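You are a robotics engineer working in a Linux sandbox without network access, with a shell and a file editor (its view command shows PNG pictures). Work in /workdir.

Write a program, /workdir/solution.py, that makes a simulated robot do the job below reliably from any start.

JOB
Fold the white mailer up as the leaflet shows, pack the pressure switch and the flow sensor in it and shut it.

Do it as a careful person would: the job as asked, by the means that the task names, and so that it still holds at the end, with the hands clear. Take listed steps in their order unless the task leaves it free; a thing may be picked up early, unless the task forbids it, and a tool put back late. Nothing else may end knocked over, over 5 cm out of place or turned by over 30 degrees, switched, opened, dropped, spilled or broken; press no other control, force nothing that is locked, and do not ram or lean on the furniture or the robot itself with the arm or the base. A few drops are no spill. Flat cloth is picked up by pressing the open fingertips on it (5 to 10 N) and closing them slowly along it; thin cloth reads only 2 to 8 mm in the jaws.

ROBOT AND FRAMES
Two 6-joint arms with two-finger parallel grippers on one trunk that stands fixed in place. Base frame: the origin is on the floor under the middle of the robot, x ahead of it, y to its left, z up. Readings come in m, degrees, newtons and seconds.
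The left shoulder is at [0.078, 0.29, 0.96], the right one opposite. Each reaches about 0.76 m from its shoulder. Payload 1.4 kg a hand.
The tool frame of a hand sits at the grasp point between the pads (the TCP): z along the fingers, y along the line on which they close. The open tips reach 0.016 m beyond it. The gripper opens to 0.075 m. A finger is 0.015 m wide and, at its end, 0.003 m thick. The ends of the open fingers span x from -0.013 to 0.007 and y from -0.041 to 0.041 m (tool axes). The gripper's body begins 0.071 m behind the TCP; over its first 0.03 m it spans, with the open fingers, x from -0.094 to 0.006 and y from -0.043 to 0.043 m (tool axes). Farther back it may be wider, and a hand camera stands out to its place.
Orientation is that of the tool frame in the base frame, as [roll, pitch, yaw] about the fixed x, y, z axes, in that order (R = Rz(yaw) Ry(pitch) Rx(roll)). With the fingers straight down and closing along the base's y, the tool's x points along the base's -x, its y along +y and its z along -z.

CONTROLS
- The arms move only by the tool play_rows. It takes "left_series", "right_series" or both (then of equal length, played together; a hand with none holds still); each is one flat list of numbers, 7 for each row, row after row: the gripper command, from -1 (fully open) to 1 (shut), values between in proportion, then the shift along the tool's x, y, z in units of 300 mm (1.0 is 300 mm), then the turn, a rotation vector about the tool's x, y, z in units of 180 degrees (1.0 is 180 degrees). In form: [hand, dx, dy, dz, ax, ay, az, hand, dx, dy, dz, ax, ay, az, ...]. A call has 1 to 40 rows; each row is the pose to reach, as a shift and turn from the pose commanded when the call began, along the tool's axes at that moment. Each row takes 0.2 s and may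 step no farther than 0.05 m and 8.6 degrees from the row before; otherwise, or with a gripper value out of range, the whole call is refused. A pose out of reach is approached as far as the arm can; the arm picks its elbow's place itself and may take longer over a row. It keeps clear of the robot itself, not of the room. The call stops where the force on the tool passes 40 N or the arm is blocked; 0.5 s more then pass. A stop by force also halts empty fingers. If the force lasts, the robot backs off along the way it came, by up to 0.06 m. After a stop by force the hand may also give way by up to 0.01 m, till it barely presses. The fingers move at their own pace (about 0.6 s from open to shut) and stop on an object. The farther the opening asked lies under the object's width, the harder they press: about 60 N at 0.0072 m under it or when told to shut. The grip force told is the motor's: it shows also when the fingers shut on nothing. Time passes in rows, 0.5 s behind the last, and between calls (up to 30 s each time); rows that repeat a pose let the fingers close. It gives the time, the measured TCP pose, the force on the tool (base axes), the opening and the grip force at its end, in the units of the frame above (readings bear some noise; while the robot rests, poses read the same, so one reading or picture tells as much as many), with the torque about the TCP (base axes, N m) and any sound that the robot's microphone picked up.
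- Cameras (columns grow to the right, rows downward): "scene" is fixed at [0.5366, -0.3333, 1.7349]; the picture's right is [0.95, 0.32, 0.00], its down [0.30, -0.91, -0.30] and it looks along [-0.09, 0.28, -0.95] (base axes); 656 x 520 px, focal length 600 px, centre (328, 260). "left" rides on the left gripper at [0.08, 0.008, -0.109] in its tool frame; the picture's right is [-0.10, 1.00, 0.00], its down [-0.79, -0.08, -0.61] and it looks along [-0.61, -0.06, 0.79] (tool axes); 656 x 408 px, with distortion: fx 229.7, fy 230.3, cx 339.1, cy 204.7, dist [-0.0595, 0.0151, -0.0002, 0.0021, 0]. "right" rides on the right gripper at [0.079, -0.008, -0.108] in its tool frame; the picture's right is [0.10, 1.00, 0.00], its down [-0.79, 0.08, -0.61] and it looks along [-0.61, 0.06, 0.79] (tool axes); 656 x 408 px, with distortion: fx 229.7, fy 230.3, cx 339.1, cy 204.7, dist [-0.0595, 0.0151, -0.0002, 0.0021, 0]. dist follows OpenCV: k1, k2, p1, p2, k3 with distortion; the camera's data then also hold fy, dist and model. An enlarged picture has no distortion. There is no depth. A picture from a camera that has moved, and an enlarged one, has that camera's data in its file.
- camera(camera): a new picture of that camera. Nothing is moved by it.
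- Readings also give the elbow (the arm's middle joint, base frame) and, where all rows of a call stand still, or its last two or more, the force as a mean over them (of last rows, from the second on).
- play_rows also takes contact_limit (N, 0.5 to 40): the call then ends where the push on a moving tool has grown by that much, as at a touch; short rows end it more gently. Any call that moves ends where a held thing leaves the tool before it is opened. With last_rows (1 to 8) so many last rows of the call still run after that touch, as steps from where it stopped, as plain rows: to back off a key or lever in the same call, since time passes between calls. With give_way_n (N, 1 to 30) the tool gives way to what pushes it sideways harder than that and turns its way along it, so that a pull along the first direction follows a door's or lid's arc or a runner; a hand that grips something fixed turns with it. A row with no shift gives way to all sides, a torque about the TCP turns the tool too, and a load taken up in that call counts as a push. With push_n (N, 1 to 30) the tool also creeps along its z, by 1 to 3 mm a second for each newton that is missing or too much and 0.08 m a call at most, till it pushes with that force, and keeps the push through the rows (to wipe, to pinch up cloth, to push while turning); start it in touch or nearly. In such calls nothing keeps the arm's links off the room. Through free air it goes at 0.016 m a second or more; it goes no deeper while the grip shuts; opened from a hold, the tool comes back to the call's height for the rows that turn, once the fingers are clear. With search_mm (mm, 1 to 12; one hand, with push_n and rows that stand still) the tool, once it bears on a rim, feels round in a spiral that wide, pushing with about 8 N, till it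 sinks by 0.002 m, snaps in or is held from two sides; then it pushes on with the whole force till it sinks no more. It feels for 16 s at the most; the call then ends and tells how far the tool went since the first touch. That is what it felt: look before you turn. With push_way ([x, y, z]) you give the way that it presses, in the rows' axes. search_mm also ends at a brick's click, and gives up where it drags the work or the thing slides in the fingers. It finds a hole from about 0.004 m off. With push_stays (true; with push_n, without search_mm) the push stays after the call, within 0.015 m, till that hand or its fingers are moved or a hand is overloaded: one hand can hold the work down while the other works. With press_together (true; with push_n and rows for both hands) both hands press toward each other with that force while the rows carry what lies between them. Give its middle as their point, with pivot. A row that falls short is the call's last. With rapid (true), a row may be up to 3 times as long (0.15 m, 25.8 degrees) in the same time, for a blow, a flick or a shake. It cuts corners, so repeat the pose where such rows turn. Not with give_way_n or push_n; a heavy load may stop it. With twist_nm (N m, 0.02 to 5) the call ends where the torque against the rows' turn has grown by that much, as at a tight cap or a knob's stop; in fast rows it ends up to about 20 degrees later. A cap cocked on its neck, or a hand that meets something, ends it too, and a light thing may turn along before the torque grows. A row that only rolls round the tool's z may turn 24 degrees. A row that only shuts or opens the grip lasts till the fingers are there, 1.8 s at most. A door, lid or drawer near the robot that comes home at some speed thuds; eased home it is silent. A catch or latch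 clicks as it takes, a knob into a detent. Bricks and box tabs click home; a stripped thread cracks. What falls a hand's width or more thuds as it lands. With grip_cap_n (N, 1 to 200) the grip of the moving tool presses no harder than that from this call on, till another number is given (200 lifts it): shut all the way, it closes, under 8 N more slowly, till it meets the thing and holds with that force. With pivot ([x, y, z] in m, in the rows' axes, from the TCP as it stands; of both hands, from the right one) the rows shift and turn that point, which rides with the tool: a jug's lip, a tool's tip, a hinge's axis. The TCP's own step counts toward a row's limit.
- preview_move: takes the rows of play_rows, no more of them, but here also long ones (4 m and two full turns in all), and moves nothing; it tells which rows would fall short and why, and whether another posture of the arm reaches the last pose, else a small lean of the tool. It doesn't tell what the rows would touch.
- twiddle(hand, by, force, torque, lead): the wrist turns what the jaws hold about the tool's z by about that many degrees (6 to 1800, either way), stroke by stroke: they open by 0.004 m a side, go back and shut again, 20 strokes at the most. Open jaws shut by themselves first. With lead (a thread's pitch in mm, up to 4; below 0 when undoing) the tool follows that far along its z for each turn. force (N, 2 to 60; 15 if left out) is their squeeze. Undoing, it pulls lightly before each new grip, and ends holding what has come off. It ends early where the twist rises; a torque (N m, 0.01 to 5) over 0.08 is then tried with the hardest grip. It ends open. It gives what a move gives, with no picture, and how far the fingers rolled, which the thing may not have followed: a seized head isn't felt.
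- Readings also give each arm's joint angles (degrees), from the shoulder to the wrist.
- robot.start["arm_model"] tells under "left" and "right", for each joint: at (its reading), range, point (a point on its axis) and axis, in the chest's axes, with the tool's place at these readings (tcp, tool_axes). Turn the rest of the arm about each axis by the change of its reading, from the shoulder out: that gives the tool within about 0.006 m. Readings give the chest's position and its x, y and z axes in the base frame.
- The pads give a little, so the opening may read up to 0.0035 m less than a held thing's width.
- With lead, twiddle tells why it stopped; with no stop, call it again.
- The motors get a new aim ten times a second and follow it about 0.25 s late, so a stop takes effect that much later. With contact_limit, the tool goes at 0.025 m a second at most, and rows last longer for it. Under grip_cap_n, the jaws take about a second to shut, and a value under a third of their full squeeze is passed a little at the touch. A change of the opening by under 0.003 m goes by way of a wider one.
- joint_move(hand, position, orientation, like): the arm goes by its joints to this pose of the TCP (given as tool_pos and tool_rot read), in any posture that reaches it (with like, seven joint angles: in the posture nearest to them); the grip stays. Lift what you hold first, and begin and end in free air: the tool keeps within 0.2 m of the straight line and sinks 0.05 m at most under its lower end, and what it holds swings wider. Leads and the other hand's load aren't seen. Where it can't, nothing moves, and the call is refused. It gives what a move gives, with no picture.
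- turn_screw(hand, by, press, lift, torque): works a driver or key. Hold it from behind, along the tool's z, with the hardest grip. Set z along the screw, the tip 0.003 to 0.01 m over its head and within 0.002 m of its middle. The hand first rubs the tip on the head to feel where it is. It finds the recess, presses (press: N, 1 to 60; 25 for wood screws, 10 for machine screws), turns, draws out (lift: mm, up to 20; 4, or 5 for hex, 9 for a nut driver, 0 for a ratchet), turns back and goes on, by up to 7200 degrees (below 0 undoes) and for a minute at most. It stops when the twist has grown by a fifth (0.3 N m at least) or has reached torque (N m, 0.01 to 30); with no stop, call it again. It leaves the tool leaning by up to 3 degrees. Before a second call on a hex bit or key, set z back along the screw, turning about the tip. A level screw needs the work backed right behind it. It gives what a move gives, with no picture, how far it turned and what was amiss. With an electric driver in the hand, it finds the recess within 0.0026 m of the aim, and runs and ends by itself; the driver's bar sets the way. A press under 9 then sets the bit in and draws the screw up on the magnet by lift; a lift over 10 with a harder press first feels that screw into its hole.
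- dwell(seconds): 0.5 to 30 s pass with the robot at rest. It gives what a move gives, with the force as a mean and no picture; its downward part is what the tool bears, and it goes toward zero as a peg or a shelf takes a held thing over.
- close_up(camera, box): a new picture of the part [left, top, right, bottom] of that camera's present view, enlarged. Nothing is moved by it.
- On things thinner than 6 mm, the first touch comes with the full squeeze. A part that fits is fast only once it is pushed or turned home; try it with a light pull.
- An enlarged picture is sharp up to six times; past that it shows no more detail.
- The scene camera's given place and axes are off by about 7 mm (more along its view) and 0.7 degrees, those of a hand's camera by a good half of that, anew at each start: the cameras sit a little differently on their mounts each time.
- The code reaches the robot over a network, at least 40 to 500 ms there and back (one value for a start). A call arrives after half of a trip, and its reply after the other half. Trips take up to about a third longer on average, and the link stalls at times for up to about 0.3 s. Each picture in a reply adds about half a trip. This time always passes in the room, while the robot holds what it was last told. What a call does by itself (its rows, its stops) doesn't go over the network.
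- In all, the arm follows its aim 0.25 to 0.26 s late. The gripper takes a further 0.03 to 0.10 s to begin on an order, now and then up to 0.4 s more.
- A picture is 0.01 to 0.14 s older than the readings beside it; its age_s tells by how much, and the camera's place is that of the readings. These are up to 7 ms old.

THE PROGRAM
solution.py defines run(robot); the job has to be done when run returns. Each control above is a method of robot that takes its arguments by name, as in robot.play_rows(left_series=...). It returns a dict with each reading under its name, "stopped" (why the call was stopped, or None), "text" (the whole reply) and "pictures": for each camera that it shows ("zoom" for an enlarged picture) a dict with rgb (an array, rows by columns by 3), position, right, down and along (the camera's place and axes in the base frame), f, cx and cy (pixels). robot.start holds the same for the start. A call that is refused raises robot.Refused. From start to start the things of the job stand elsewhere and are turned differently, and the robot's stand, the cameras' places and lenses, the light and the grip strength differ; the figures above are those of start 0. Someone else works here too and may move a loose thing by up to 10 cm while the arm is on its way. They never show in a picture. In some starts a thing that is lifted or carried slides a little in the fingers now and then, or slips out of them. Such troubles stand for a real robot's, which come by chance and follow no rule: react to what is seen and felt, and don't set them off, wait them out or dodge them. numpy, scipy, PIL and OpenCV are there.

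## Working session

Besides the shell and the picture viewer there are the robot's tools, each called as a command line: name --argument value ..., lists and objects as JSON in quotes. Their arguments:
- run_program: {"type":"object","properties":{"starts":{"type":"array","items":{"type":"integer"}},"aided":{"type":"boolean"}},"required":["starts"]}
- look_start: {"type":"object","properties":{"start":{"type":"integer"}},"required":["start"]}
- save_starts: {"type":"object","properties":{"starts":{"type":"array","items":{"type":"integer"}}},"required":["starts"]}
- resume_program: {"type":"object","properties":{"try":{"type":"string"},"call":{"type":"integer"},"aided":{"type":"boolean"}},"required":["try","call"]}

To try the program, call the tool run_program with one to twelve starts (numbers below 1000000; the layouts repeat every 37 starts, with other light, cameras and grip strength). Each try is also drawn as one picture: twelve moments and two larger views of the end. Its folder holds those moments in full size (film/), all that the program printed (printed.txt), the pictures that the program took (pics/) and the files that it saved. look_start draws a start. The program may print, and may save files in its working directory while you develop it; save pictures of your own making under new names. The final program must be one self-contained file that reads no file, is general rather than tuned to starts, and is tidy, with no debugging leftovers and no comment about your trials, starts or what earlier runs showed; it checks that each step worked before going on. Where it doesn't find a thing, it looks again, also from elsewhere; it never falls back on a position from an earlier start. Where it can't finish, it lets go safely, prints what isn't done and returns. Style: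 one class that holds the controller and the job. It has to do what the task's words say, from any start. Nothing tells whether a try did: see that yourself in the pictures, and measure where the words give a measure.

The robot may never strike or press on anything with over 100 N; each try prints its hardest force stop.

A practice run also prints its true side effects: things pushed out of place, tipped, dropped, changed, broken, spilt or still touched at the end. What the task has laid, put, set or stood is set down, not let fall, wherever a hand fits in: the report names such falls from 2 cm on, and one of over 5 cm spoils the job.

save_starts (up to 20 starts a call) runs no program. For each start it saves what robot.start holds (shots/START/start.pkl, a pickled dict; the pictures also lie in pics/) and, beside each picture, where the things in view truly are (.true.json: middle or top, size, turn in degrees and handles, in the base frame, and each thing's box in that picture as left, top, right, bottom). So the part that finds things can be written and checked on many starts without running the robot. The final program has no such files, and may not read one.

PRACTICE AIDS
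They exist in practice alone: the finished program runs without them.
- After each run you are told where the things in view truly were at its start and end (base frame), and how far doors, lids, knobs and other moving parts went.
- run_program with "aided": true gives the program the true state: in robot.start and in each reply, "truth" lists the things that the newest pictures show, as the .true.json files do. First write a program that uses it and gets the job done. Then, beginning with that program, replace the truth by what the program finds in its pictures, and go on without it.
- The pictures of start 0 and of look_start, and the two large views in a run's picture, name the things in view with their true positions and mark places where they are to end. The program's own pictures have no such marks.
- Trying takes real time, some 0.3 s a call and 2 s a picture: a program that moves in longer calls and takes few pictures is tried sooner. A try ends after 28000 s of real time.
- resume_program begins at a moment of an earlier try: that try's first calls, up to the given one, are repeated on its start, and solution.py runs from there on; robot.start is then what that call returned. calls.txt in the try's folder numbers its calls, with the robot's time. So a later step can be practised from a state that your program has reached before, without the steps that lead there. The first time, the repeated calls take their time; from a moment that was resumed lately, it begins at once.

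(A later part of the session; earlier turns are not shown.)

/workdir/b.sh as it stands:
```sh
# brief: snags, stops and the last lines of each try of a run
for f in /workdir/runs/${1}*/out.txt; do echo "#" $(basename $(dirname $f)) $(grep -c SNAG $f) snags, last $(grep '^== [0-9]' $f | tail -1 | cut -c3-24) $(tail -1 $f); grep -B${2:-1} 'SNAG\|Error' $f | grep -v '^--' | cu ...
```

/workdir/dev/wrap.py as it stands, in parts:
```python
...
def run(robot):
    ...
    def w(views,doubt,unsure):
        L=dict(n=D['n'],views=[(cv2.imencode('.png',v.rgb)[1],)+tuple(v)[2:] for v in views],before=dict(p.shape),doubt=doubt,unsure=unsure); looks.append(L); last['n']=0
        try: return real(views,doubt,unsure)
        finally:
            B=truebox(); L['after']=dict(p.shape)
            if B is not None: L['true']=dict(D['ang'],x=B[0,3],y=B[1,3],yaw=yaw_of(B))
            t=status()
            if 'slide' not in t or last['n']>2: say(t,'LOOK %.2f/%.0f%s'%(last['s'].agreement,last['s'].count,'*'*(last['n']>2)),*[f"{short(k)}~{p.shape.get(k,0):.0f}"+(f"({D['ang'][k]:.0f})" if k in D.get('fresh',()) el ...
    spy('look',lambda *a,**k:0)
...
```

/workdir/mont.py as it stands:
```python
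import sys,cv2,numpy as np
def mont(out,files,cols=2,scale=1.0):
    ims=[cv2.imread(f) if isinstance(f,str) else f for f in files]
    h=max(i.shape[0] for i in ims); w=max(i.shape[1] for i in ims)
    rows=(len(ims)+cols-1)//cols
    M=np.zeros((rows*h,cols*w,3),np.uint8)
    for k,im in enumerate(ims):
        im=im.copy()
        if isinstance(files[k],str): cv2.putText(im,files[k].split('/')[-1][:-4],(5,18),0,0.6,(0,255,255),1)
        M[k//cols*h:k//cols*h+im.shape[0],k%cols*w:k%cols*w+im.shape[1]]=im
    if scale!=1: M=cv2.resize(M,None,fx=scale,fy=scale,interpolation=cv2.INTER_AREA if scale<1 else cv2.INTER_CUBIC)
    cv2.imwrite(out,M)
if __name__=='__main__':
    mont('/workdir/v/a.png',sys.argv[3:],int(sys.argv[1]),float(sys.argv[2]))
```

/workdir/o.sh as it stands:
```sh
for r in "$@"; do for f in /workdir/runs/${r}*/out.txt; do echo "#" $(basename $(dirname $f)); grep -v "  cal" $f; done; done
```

```bash
cd /workdir; sh b.sh 107; grep -c . v/dry.txt; grep SNAG v/dry.txt | sed 's/ .*|\([0-9]*\) [^|]*SNAG/ \1 SNAG/' | cut -c1-200
```

```text
# 107_start1 3 snags, last 3 fold the back wall == end t=352 cpu=68
   ! 212 stopped stopped in row 7 (left hand): the force on the tool passed i
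214 do_job: L(-104 81 23)+0+0+0 o38.1 F0 R(45 -65 28)+0+0+0 o2.4 F1 SNAG stopped in row 7 (left hand): the force on the tool passed its limit a ['fold_back', 'get_hold', 'take', 'perform', 'go', 'play']
   ! 229 stopped stopped in row 7 (left hand): the force on the tool passed i
231 do_job: L(-104 81 23)+0+0+0 o38.1 F1 R(147 -350 190)+0+0+0 o0.0 F1 SNAG stopped in row 7 (left hand): the force on the tool passed its limit a ['fold_back', 'get_hold', 'take', 'perform', 'go', 'play']
   ! 244 stopped stopped in row 7 (left hand): the force on the tool passed i
246 do_job: L(-104 81 23)+0+0+0 o38.1 F1 R(150 -351 190)+0+0+0 o0.0 F1 SNAG stopped in row 7 (left hand): the force on the tool passed its limit a ['fold_back', 'get_hold', 'take', 'perform', 'go', 'play']
! 212 stopped stopped in row 7 (left hand): the force on the tool passed i
! 229 stopped stopped in row 7 (left hand): the force on the tool passed i
! 244 stopped stopped in row 7 (left hand): the force on the tool passed i
# 107_start14 3 snags, last 8 roll and lock the r == end t=500 cpu=89
   ! 163 stopped stopped in row 38 (left hand): the force on the tool passed 
165 do_job: L(-130 -70 9)+0+0+0 o0.0 F2 R(56 68 106)+0+0+0 o2.0 F3 box(1, -6, 1, 0) feL=-3 beL=80 front? SNAG stopped in row 38 (left hand): the force on the tool passed its limit  ['fold_ears', 'perform', 'go', 'play']
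223 square_up: box(-2, -1, 1, 0) LOOK 0.84/676 feL~91(66) beL~92(88) outL~26(17) topL~5(10) inL~5(1) feR~91(68) topR~5(12) inR~5(1)
223 do_job: L(-82 13 17)+0+7+6 o2.0 F2 R(74 -60 96)-0+1-1 o32.5 F3 SNAG the walls do not stay upright ['first_side', 'square_up']
265 square_up: box(-2, 0, 1, 0) LOOK 0.88/681 feL~94(66) beL~98(89) topL~5(10) inL~5(1) topR~5(12) inR~5(1)
265 do_job: L(-81 9 17)+0+9+8 o2.0 F3 R(74 -59 96)-1+1-1 o32.5 F3 SNAG the walls do not stay upright ['first_side', 'square_up']
! 163 stopped stopped in row 38 (left hand): the force on the tool passed 
# 107_start17 3 snags, last 8 roll and lock the r == end t=683 cpu=112
   ! 207 stopped stopped in row 4 (left hand): the force on the tool passed i
209 do_job: L(-32 -74 13)+0+0+0 o59.2 F3 ^-1.2 R(40 -97 11)+0+0+0 o0.0 F1 box(-6, 2, 4, 0) front=18 SNAG stopped in row 4 (left hand): the force on the tool passed its limit a ['fold_front', 'get_under_front', 'perform', 'go', 'pl
   ! 280 stopped stopped in row 7 (left hand): the force on the tool passed i
282 do_job: L(-105 81 22)+0+0+0 o38.1 F1 R(49 -69 30)+0+0+0 o2.2 F2 SNAG stopped in row 7 (left hand): the force on the tool passed its limit a ['fold_back', 'get_hold', 'take', 'perform', 'go', 'play']
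368 square_up: box(0, -2, 0, 0) LOOK 0.82/569 feL~87(61) beL~95(88) outL~45(17) topL~5(11) inL~5(1) feR~84(65) topR~5(10) inR~5(1)
368 do_job: L(-82 9 18)+1+8+6 o2.2 F1 R(72 -62 96)-1-0-3 o32.6 F4 SNAG the walls do not stay upright ['first_side', 'square_up']
! 207 stopped stopped in row 4 (left hand): the force on the tool passed i
! 280 stopped stopped in row 7 (left hand): the force on the tool passed i
# 107_start21 3 snags, last 0 find the mailer t=6 == end t=61 cpu=36
   cal [0.  1.1 0.9 0.6 0.5 2.1 1.3 0.9 0.7] [-2.5 -0.6  1.1 -0.1] [ 40.4  16.4 176.9  -2.3]
36 do_job: L(-112 256 191)-8-14-1 o0.0 F1 R(2 -1 144)+141-16+227 o0.0 F4 box(0, 0, 0, 0) SNAG a place is out of reach ['survey', 'park', 'travel', 'go']
== 0 find the mailer t=61 cpu=36
36 do_job: L(-112 256 191)-8-14-1 o0.0 F1 R(2 -1 144)+141-16+227 o0.0 F4 SNAG a place is out of reach ['survey', 'park_both', 'park', 'travel', 'go']
== 0 find the mailer t=61 cpu=36
36 do_job: L(-112 256 191)-8-14-1 o0.0 F1 R(2 -1 144)+141-16+227 o0.0 F4 SNAG a place is out of reach ['survey', 'park_both', 'park', 'travel', 'go']
# 107_start25 3 snags, last 3 fold the back wall == end t=473 cpu=83
   ! 256 stopped stopped in row 7 (left hand): the force on the tool passed i
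258 do_job: L(-105 81 26)+0+0+0 o38.0 F1 R(48 -67 29)+0+0+0 o2.5 F1 SNAG stopped in row 7 (left hand): the force on the tool passed its limit a ['fold_back', 'get_hold', 'take', 'perform', 'go', 'play']
   ! 273 stopped stopped in row 7 (left hand): the force on the tool passed i
275 do_job: L(-105 83 26)+0+0+0 o38.0 F2 R(-3 -549 192)+0+0+0 o0.0 F0 SNAG stopped in row 7 (left hand): the force on the tool passed its limit a ['fold_back', 'get_hold', 'take', 'perform', 'go', 'play']
   ! 288 stopped stopped in row 8 (left hand): the force on the tool passed i
290 do_job: L(-112 86 26)+0+0+0 o38.0 F1 R(-2 -548 194)+0+0+0 o0.0 F0 SNAG stopped in row 8 (left hand): the force on the tool passed its limit a ['fold_back', 'get_hold', 'take', 'perform', 'go', 'play']
! 256 stopped stopped in row 7 (left hand): the force on the tool passed i
! 273 stopped stopped in row 7 (left hand): the force on the tool passed i
! 288 stopped stopped in row 8 (left hand): the force on the tool passed i
# 107_start33 3 snags, last 3 fold the back wall == end t=315 cpu=61
   ! 170 stopped stopped in row 8 (left hand): the force on the tool passed i
172 do_job: L(-105 83 21)+0+0+0 o37.4 F1 R(48 -69 29)+0+0+0 o2.3 F1 SNAG stopped in row 8 (left hand): the force on the tool passed its limit a ['fold_back', 'get_hold', 'take', 'perform', 'go', 'play']
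   ! 187 stopped stopped in row 8 (left hand): the force on the tool passed i
189 do_job: L(-103 83 21)+0+0+0 o38.0 F1 R(235 -419 191)+0+0+0 o0.0 F1 SNAG stopped in row 8 (left hand): the force on the tool passed its limit a ['fold_back', 'get_hold', 'take', 'perform', 'go', 'play']
   ! 202 stopped stopped in row 8 (left hand): the force on the tool passed i
204 do_job: L(-106 85 21)+0+0+0 o38.2 F0 R(233 -419 192)+0+0+0 o0.0 F0 box(1, -2, 0, 0) SNAG stopped in row 8 (left hand): the force on the tool passed its limit a ['fold_back', 'get_hold', 'take', 'perform', 'go', 'play']
! 170 stopped stopped in row 8 (left hand): the force on the tool passed i
! 187 stopped stopped in row 8 (left hand): the force on the tool passed i
! 202 stopped stopped in row 8 (left hand): the force on the tool passed i
# 107_start4 3 snags, last 8 roll and lock the r == end t=686 cpu=124
233 slide: L(-0 165 83)+0-0-0 o0.0 F2 ^0.6 R(115 0 83)+1-1-3 o0.0 F2 ^-1.0 box(6, 0, 4, 0)
236 do_job: L(3 164 83)+0-0-0 o0.0 F2 ^0.6 R(107 -8 83)+1-1-3 o0.0 F2 ^-1.0 SNAG the blank could not be slid to where there is room ['<lambda>', 'slide_for']
   ! 368 stopped stopped in row 39 (left hand): the force on the tool passed 
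370 do_job: L(-126 -72 8)+0+0+0 o0.0 F1 R(62 70 104)+0+0+0 o2.2 F1 box(3, -4, 1, 0) back=75 lid=3 beL=76 front? SNAG stopped in row 39 (left hand): the force on the tool passed its limit  ['fold_ears', 'perform', 'go', 'play']
420 square_up: box(-2, 0, 1, 0) LOOK 0.87/753 feL~95(72) outL~40(17) topL~5(10) inL~5(1) outR~40(36) topR~5(16) inR~5(1)
420 do_job: L(-83 10 17)+0+11+8 o2.1 F1 R(70 -64 96)-1+2-2 o32.2 F3 SNAG the walls do not stay upright ['first_side', 'square_up']
! 368 stopped stopped in row 39 (left hand): the force on the tool passed 
# 107_start9 3 snags, last 8 roll and lock the r == end t=534 cpu=99
118 fold_front: box(-1, 1, 0, 0) LOOK 0.87/818
118 do_job: L(-15 9 68)+1+1+5 o0.0 F2 ^6.4 R(20 -119 63)+1+1-1 o0.0 F3 SNAG the front wall does not stand ['fold_front']
255 square_up: box(-1, 0, 0, 0) LOOK 0.88/754 feL~92(88) topL~5(14) inL~5(1) topR~5(14) inR~5(1)
255 do_job: L(-80 7 18)+0+7+5 o2.0 F1 R(77 -55 96)-1+1-1 o32.4 F3 SNAG the walls do not stay upright ['first_side', 'square_up']
289 square_up: box(-1, -1, 0, 0) LOOK 0.90/781 feL~90(72) topL~5(14) inL~5(1) topR~5(14) inR~5(1)
289 do_job: L(-82 9 18)+1+7+5 o2.0 F3 R(75 -59 96)-1+1-2 o32.4 F4 SNAG the walls do not stay upright ['first_side', 'square_up']
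37
```

```bash
cd /workdir && for s in 1 14 9 33; do sh o.sh 107_start$s | sed -n '/^== 2/,/^== 3/p' | grep -v "slide\|station\|approach" | head -13| cut -c1-150; done; sh o.sh 107_start9 | sed -n '/^== 8/,/SNAG/p' | head -15 | sed 's/ top[LR]~[^ ]*//g;s/ in[LR]~[^ ]*//g' | cut -c1-170
```

```text
== 2 fold the front wall up t=198 cpu=53
184 get_under_front: L(-35 -77 1)+1-2-1 o63.2 F19 ^-1.5 R(30 -124 6)-3+0+1 o0.0 F2 box(0, -3, 0, 0)
185 get_under_front: L(-35 -76 14)+1+1-3 o58.6 F25 ^-1.5 front=24
186 get_under_front: R(30 -92 13)-2-3-4 o0.0 F3
187 get_under_front: L(-35 -77 73)-1-2-4 o74.5 F1 ^-1.5 box(-2, 2, 2, 2) front=11
192 fold_front: L(0 92 3)-4+2+2 o0.0 F17 ^2.8 R(30 -91 28)+1-0-1 o0.0 F2 box(-3, 13, 2, 38) back=37
196 fold_front: L(10 20 3)-2+2+4 o0.0 F15 ^5.3 box(-1, 1, 2, 2) front=25 back=35
198 fold_front: box(0, 0, 0, 2) LOOK 0.87/448
199 fold_front: L(-16 20 68)+0+2+5 o0.0 F3 ^5.3 R(30 -104 63)+1+1-1 o0.0 F3 box(1, 8, 4, 0) front=61
202 fold_front: box(1, 1, 1, 0) LOOK 0.82/774
== 3 fold the back wall up t=274 cpu=61
== 2 fold the front wall up t=133 cpu=39
100 get_under_front: L(-35 -77 1)+0-1-0 o63.3 F20 ^-0.0 R(30 -124 6)-1-1+1 o0.0 F3 box(-1, -3, 0, 0)
== 2 fold the front wall up t=133 cpu=39
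100 get_under_front: L(-35 -77 1)+0-1-0 o63.3 F20 ^-0.0 R(30 -124 6)-1-1+1 o0.0 F3 box(-1, -3, 0, 0)
101 get_under_front: L(-35 -76 14)+0+2-2 o60.5 F24 ^-0.0 front=24
102 get_under_front: R(30 -92 13)+0-3-5 o0.0 F4
103 get_under_front: L(-35 -77 73)-0-2-2 o74.5 F1 ^-0.0 box(-2, 2, 1, 3) front=11
108 fold_front: L(0 92 3)-3+1+1 o0.0 F16 ^1.3 R(30 -91 28)+1+0-1 o0.0 F2 box(-2, 13, 1, 39) back=38
112 fold_front: L(10 20 3)-1-0+4 o0.0 F15 ^4.3 box(-2, 1, 1, 2) front=27 back=36
114 fold_front: box(0, 0, 0, 2) LOOK 0.92/491
115 fold_front: L(-16 20 68)+2+1+4 o0.0 F3 ^4.3 R(30 -104 63)+0+1-1 o0.0 F2 box(1, 7, 3, 0) front=63
118 fold_front: box(0, 2, 0, 0) LOOK 0.87/805
== 3 fold the back wall up t=186 cpu=44
== 2 fold the front wall up t=130 cpu=41
100 get_under_front: L(-35 -77 1)+0-2+1 o63.2 F20 ^0.4 R(30 -124 6)-1-1+0 o0.0 F2 box(-2, -2, 0, 0)
101 get_under_front: L(-35 -76 14)+0+2-1 o60.1 F23 ^0.4 box(-2, -3, 0, 0) front=24
102 get_under_front: R(30 -92 13)-1-3-4 o0.0 F3 box(-2, -2, 0, 0)
103 get_under_front: L(-35 -77 73)-1-2-0 o74.9 F2 ^0.4 box(-3, 2, 1, 2) front=10
108 fold_front: L(0 92 3)-2+2+3 o0.0 F16 ^3.3 R(30 -91 28)+0+0+0 o0.0 F2 box(-3, 14, 1, 39) back=38
112 fold_front: L(10 20 3)-2-0+5 o0.0 F12 ^6.4 box(-2, 1, 1, 2) front=26 back=35
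114 fold_front: box(-2, 1, 0, 2) LOOK 0.90/516
115 fold_front: L(-16 20 68)+1+1+5 o0.0 F2 ^6.4 R(30 -104 63)+1+1-1 o0.0 F3 box(-1, 13, 5, 0) front=57
118 fold_front: box(-1, 1, 0, 0) LOOK 0.87/818
118 do_job: L(-15 9 68)+1+1+5 o0.0 F2 ^6.4 R(20 -119 63)+1+1-1 o0.0 F3 SNAG the front wall does not stand ['fold_front']
128 inspect: box(-1, 0, 0, 0) LOOK 0.91/1150
== 2 fold the front wall up t=205 cpu=47
== 2 fold the front wall up t=179 cpu=49
142 get_under_front: L(-35 -77 1)+3-2-1 o62.9 F20 ^-0.3 R(30 -124 6)+1-1+0 o0.0 F4 box(-2, -2, 0, 0)
143 get_under_front: L(-35 -76 14)+4+3-4 o58.0 F22 ^-0.3 front=23
144 get_under_front: R(30 -92 13)-0-2-3 o0.0 F3
145 get_under_front: L(-35 -77 73)-1-0-2 o74.9 F1 ^-0.3 box(-5, 4, 1, 2) front=10
150 fold_front: L(0 92 3)-3+2+1 o0.0 F13 ^2.3 R(30 -91 28)-1-0+1 o0.0 F4 box(-5, 15, 1, 38) back=37
154 fold_front: L(10 20 3)-2+3+3 o0.0 F14 ^4.0 box(-4, 3, 2, 1) front=27 back=35
156 fold_front: box(-2, 2, 0, 1) LOOK 0.88/457
157 fold_front: L(-16 20 68)+1+1+3 o0.0 F1 ^4.0 R(30 -104 63)+1+0+0 o0.0 F2 box(0, 7, 2, 0) front=60
160 fold_front: box(2, 0, 0, 0) LOOK 0.86/775
== 3 fold the back wall up t=235 cpu=53
== 8 roll and lock the right wall t=433 cpu=83
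   station 420,100,-102 1.6 from 380,41,-97
239 carry_for: R(56 72 108)+1-3+1 o2.0 F3 box(1, -5, 0, 1) beL=74 front?
240 steady: R(56 63 109)+1-1-2 o2.0 F9 box(0, -5, 0, 0) back=80
243 approach: box(0, 0, 0, 0) feL=72 outL=42 front? LOOK 0.87/652
244 square_up: L(-79 11 14)-0+8+7 o2.0 F4 R(56 57 109)+0+4+1 o2.0 F5 box(1, 3, 0, 0) back=90 lid=-8 feL=88 beL=90 beR=86
245 square_up: L(-79 11 14)+1+8+7 o2.7 F5
246 leave: R(117 63 152)-0+1-1 o32.0 F4 lid=-6
249 approach: box(0, -1, 0, 0) LOOK 0.86/823 outL~46(42)
250 square_up: R(42 -49 30)+2-0+0 o2.7 F13 front=93 feR=88 outR=37
251 square_up: L(-79 8 18)+0+7+5 o2.7 F2 R(42 -52 30)+1-1-0 o2.7 F9 front=88 feR=82 beR=83
252 square_up: L(-79 8 18)+0+7+5 o2.0 F1
253 square_up: R(77 -55 96)-1+1-1 o32.4 F3 box(0, 0, 0, 0) front=72 feR=69
255 square_up: box(-1, 0, 0, 0) LOOK 0.88/754 feL~92(88)
255 do_job: L(-80 7 18)+0+7+5 o2.0 F1 R(77 -55 96)-1+1-1 o32.4 F3 SNAG the walls do not stay upright ['first_side', 'square_up']
```

```bash
cd /workdir && sed -i "s/if not ('ear' in k\[0\] and/if k[0] not in('top','inner') and not ('ear' in k[0] and/" dev/wrap.py; for s in 4 17; do sh o.sh 107_start$s | sed -n '/^== 8/,/SNAG/p' | sed -n 4,12p | sed 's/ top[LR]~[^ ]*//g;s/ in[LR]~[^ ]*//g' | cut -c1-170; done; grep -l "square_up" runs/0*/out.txt | tail -1 | xargs grep -h square_up | head -7 | sed 's/ top[LR]~[^ ]*//g;s/ in[LR]~[^ ]*//g' | cut -c1-170
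```

```text
405 steady: R(56 63 109)+1-1-2 o2.1 F9 box(0, -1, 1, 0) back=81
408 approach: box(0, 0, 1, 0) feL=72 front? LOOK 0.85/586 outR~44
409 square_up: L(-79 11 14)+0+14+12 o2.1 F6 R(56 57 109)+0+2+1 o2.1 F6 box(0, 4, 1, 0) back=90 lid=-8 beL=91 beR=86 front?
410 square_up: L(-79 11 14)+1+13+11 o2.8 F6 front?
411 leave: R(117 63 152)-0+0-2 o32.1 F5 front=60 back=93 lid=-6
414 approach: box(-1, 2, 0, 0) LOOK 0.86/824 feL~90(73) outR~44
415 square_up: R(42 -49 30)+2-1-1 o2.7 F10 front=93 outL=0 beR=88 outR=36 feR=88
416 square_up: L(-80 10 17)-0+11+8 o2.8 F3 R(42 -52 30)+1-1-3 o2.9 F6 front=88 outL=16 feR=82
417 square_up: L(-80 10 17)-0+11+8 o2.1 F2
353 steady: R(56 63 109)+2-0-3 o2.2 F9 box(1, 0, -1, 0) back=82 beR=76 outR=40
356 approach: box(0, 0, 0, 0) outL=42 feL=67 front? LOOK 0.89/800
357 square_up: L(-79 11 14)+1+9+7 o2.0 F2 R(56 57 109)+1+2+0 o2.2 F5 box(1, 1, -1, 0) back=90 lid=-8 beL=91 beR=85 feL=62
358 square_up: L(-79 11 14)+1+8+7 o2.9 F5
359 leave: R(117 63 152)+0+1-2 o32.1 F4 lid=-6
362 approach: box(0, -1, -1, 0) LOOK 0.88/800 feL~88(62)
363 square_up: R(42 -49 30)+1-1-1 o2.6 F10 box(0, -1, 0, 0) front=93 outL=1 topL=14 inL=3 outR=31 feR=87
364 square_up: L(-80 9 18)+0+8+6 o2.9 F1 R(42 -52 30)-0-2-2 o2.9 F8 front=88 back=88 outL=10 topL=11 beR=80 feR=80
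365 square_up: L(-80 9 18)-0+8+6 o2.2 F1
163 square_up: L(-79 4 12)-2+5+4 o1.9 F5 R(56 63 109)-1+4+3 o2.2 F4 box(-1, 5, 0, 1) back=89 lid=-8 beR=84 feL=93 beL=92
164 square_up: L(-79 4 12)-1+4+4 o2.6 F4 box(-1, 5, 0, 0)
169 square_up: R(42 -52 30)+1-0+0 o2.4 F12 box(0, 0, 2, 0) back=92 beR=87 feL=90 front=89 outR=40 feR=83
170 square_up: L(-77 1 12)-3-0-1 o2.2 F3
171 square_up: R(77 -53 96)+0-0-2 o32.4 F1
173 square_up: box(0, 1, 1, 0) LOOK 0.85/597 front~94(89) feL~96(91) beL~97(91) outL~50(46)
```

```bash
cd /workdir && grep "cal" runs/107_start21/out.txt | cut -c1-150; ls runs/107_start21/pics/*.png | tail -9 | tr '\n' ' '; python3 mont.py 4 0.5 $(ls runs/107_start21/pics/*right.png | tail -8); grep -n "def find_mailer" -A32 src/c_find.py
```

```text
   cal [0.  0.5 0.8 0.6 0.6] [-2.4 -0.6  1.  -1.5] [ 0.  0. -0. -0.]
   cal [0.  1.1 0.9 0.6 0.5 2.1 1.3 0.9 0.7] [-2.5 -0.6  1.1 -0.1] [ 40.4  16.4 176.9  -2.3]
runs/107_start21/pics/032_left.png runs/107_start21/pics/036_right.png runs/107_start21/pics/037_right.png runs/107_start21/pics/039_right.png runs/107_start21/pics/041_right.png runs/107_start21/pics/042_right.png runs/107_start21/pics/043_right.png runs/107_start21/pics/044_right.png runs/107_start21/pics/046_right.png 37:def find_mailer(view, shape, spread, reach):
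38-    """Seeks the mailer, turned any way, within reach of where the shape has it."""
39-    centre = floor_frame(shape)[:3, 3]
40-
41-    def outline(yaw):
42-        turned = {**shape, "yaw": yaw}
43-        edges, frames = visible_edges(view._replace(balls=view.balls[:0], lens=(30, 30, *view.lens[2:])), turned), panel_frames(turned)
44-        chosen = np.flatnonzero(edges.polarity >= 0)[::len(edges.panel) // 100 + 1]
45-        points = on_panels(frames, edges.panel, edges.flat)[chosen] - centre
46-        bright_left = np.sign(edges.across[:, 1] * edges.along[:, 0] - edges.across[:, 0] * edges.along[:, 1])
47-        return points, points + (edges.run * bright_left[:, None])[chosen]
48-
49-    guesses = sweep(view, outline, grid(centre, reach, 12), range(-180, 180, 6), 8)[:6]
50-    return max((fit([view], {**shape, "x": x, "y": y, "yaw": yaw}, {**spread, "x": 8, "y": 8, "yaw": 4}) for _, x, y, yaw in guesses),
51-               key=lambda sight: sight.count * sight.agreement)
52-
53-
54-def fit_blank(shot):
55-    """The place of the flat blank whose edges are marked in a shot."""
56-    seen, flat = (points[:, 0] + 1j * points[:, 1] for points in (ground(shot.view, shot.pixel, CARD), shot.flat))
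57-    yaw = np.angle(np.vdot(flat - flat.mean(), seen - seen.mean()))
58-    middle = seen.mean() - flat.mean() * np.exp(1j * yaw)
59-    return {"x": middle.real, "y": middle.imag, "yaw": wrap(np.degrees(yaw) + 45) - 45}
60-
61-
62-SHEET_CORNERS = np.array([(-210, 0, 2), (210, 0, 2), (210, 150, 262), (-210, 150, 262)], float)
63-
64-
65-def find_leaflet(view, mailer):
66-    """The block that the leaflet on its stand takes up, if the view shows it."""
67-    sides = list(zip(SHEET_CORNERS, np.roll(SHEET_CORNERS, -1, 0), (30, 16, 10, 16)))
68-    points = np.vstack([np.linspace(a, b, count + 2)[1:-1] for a, b, count in sides])
69-    onward = points + np.vstack([np.tile(unit(b - a), (count, 1)) for a, b, count in sides])
```

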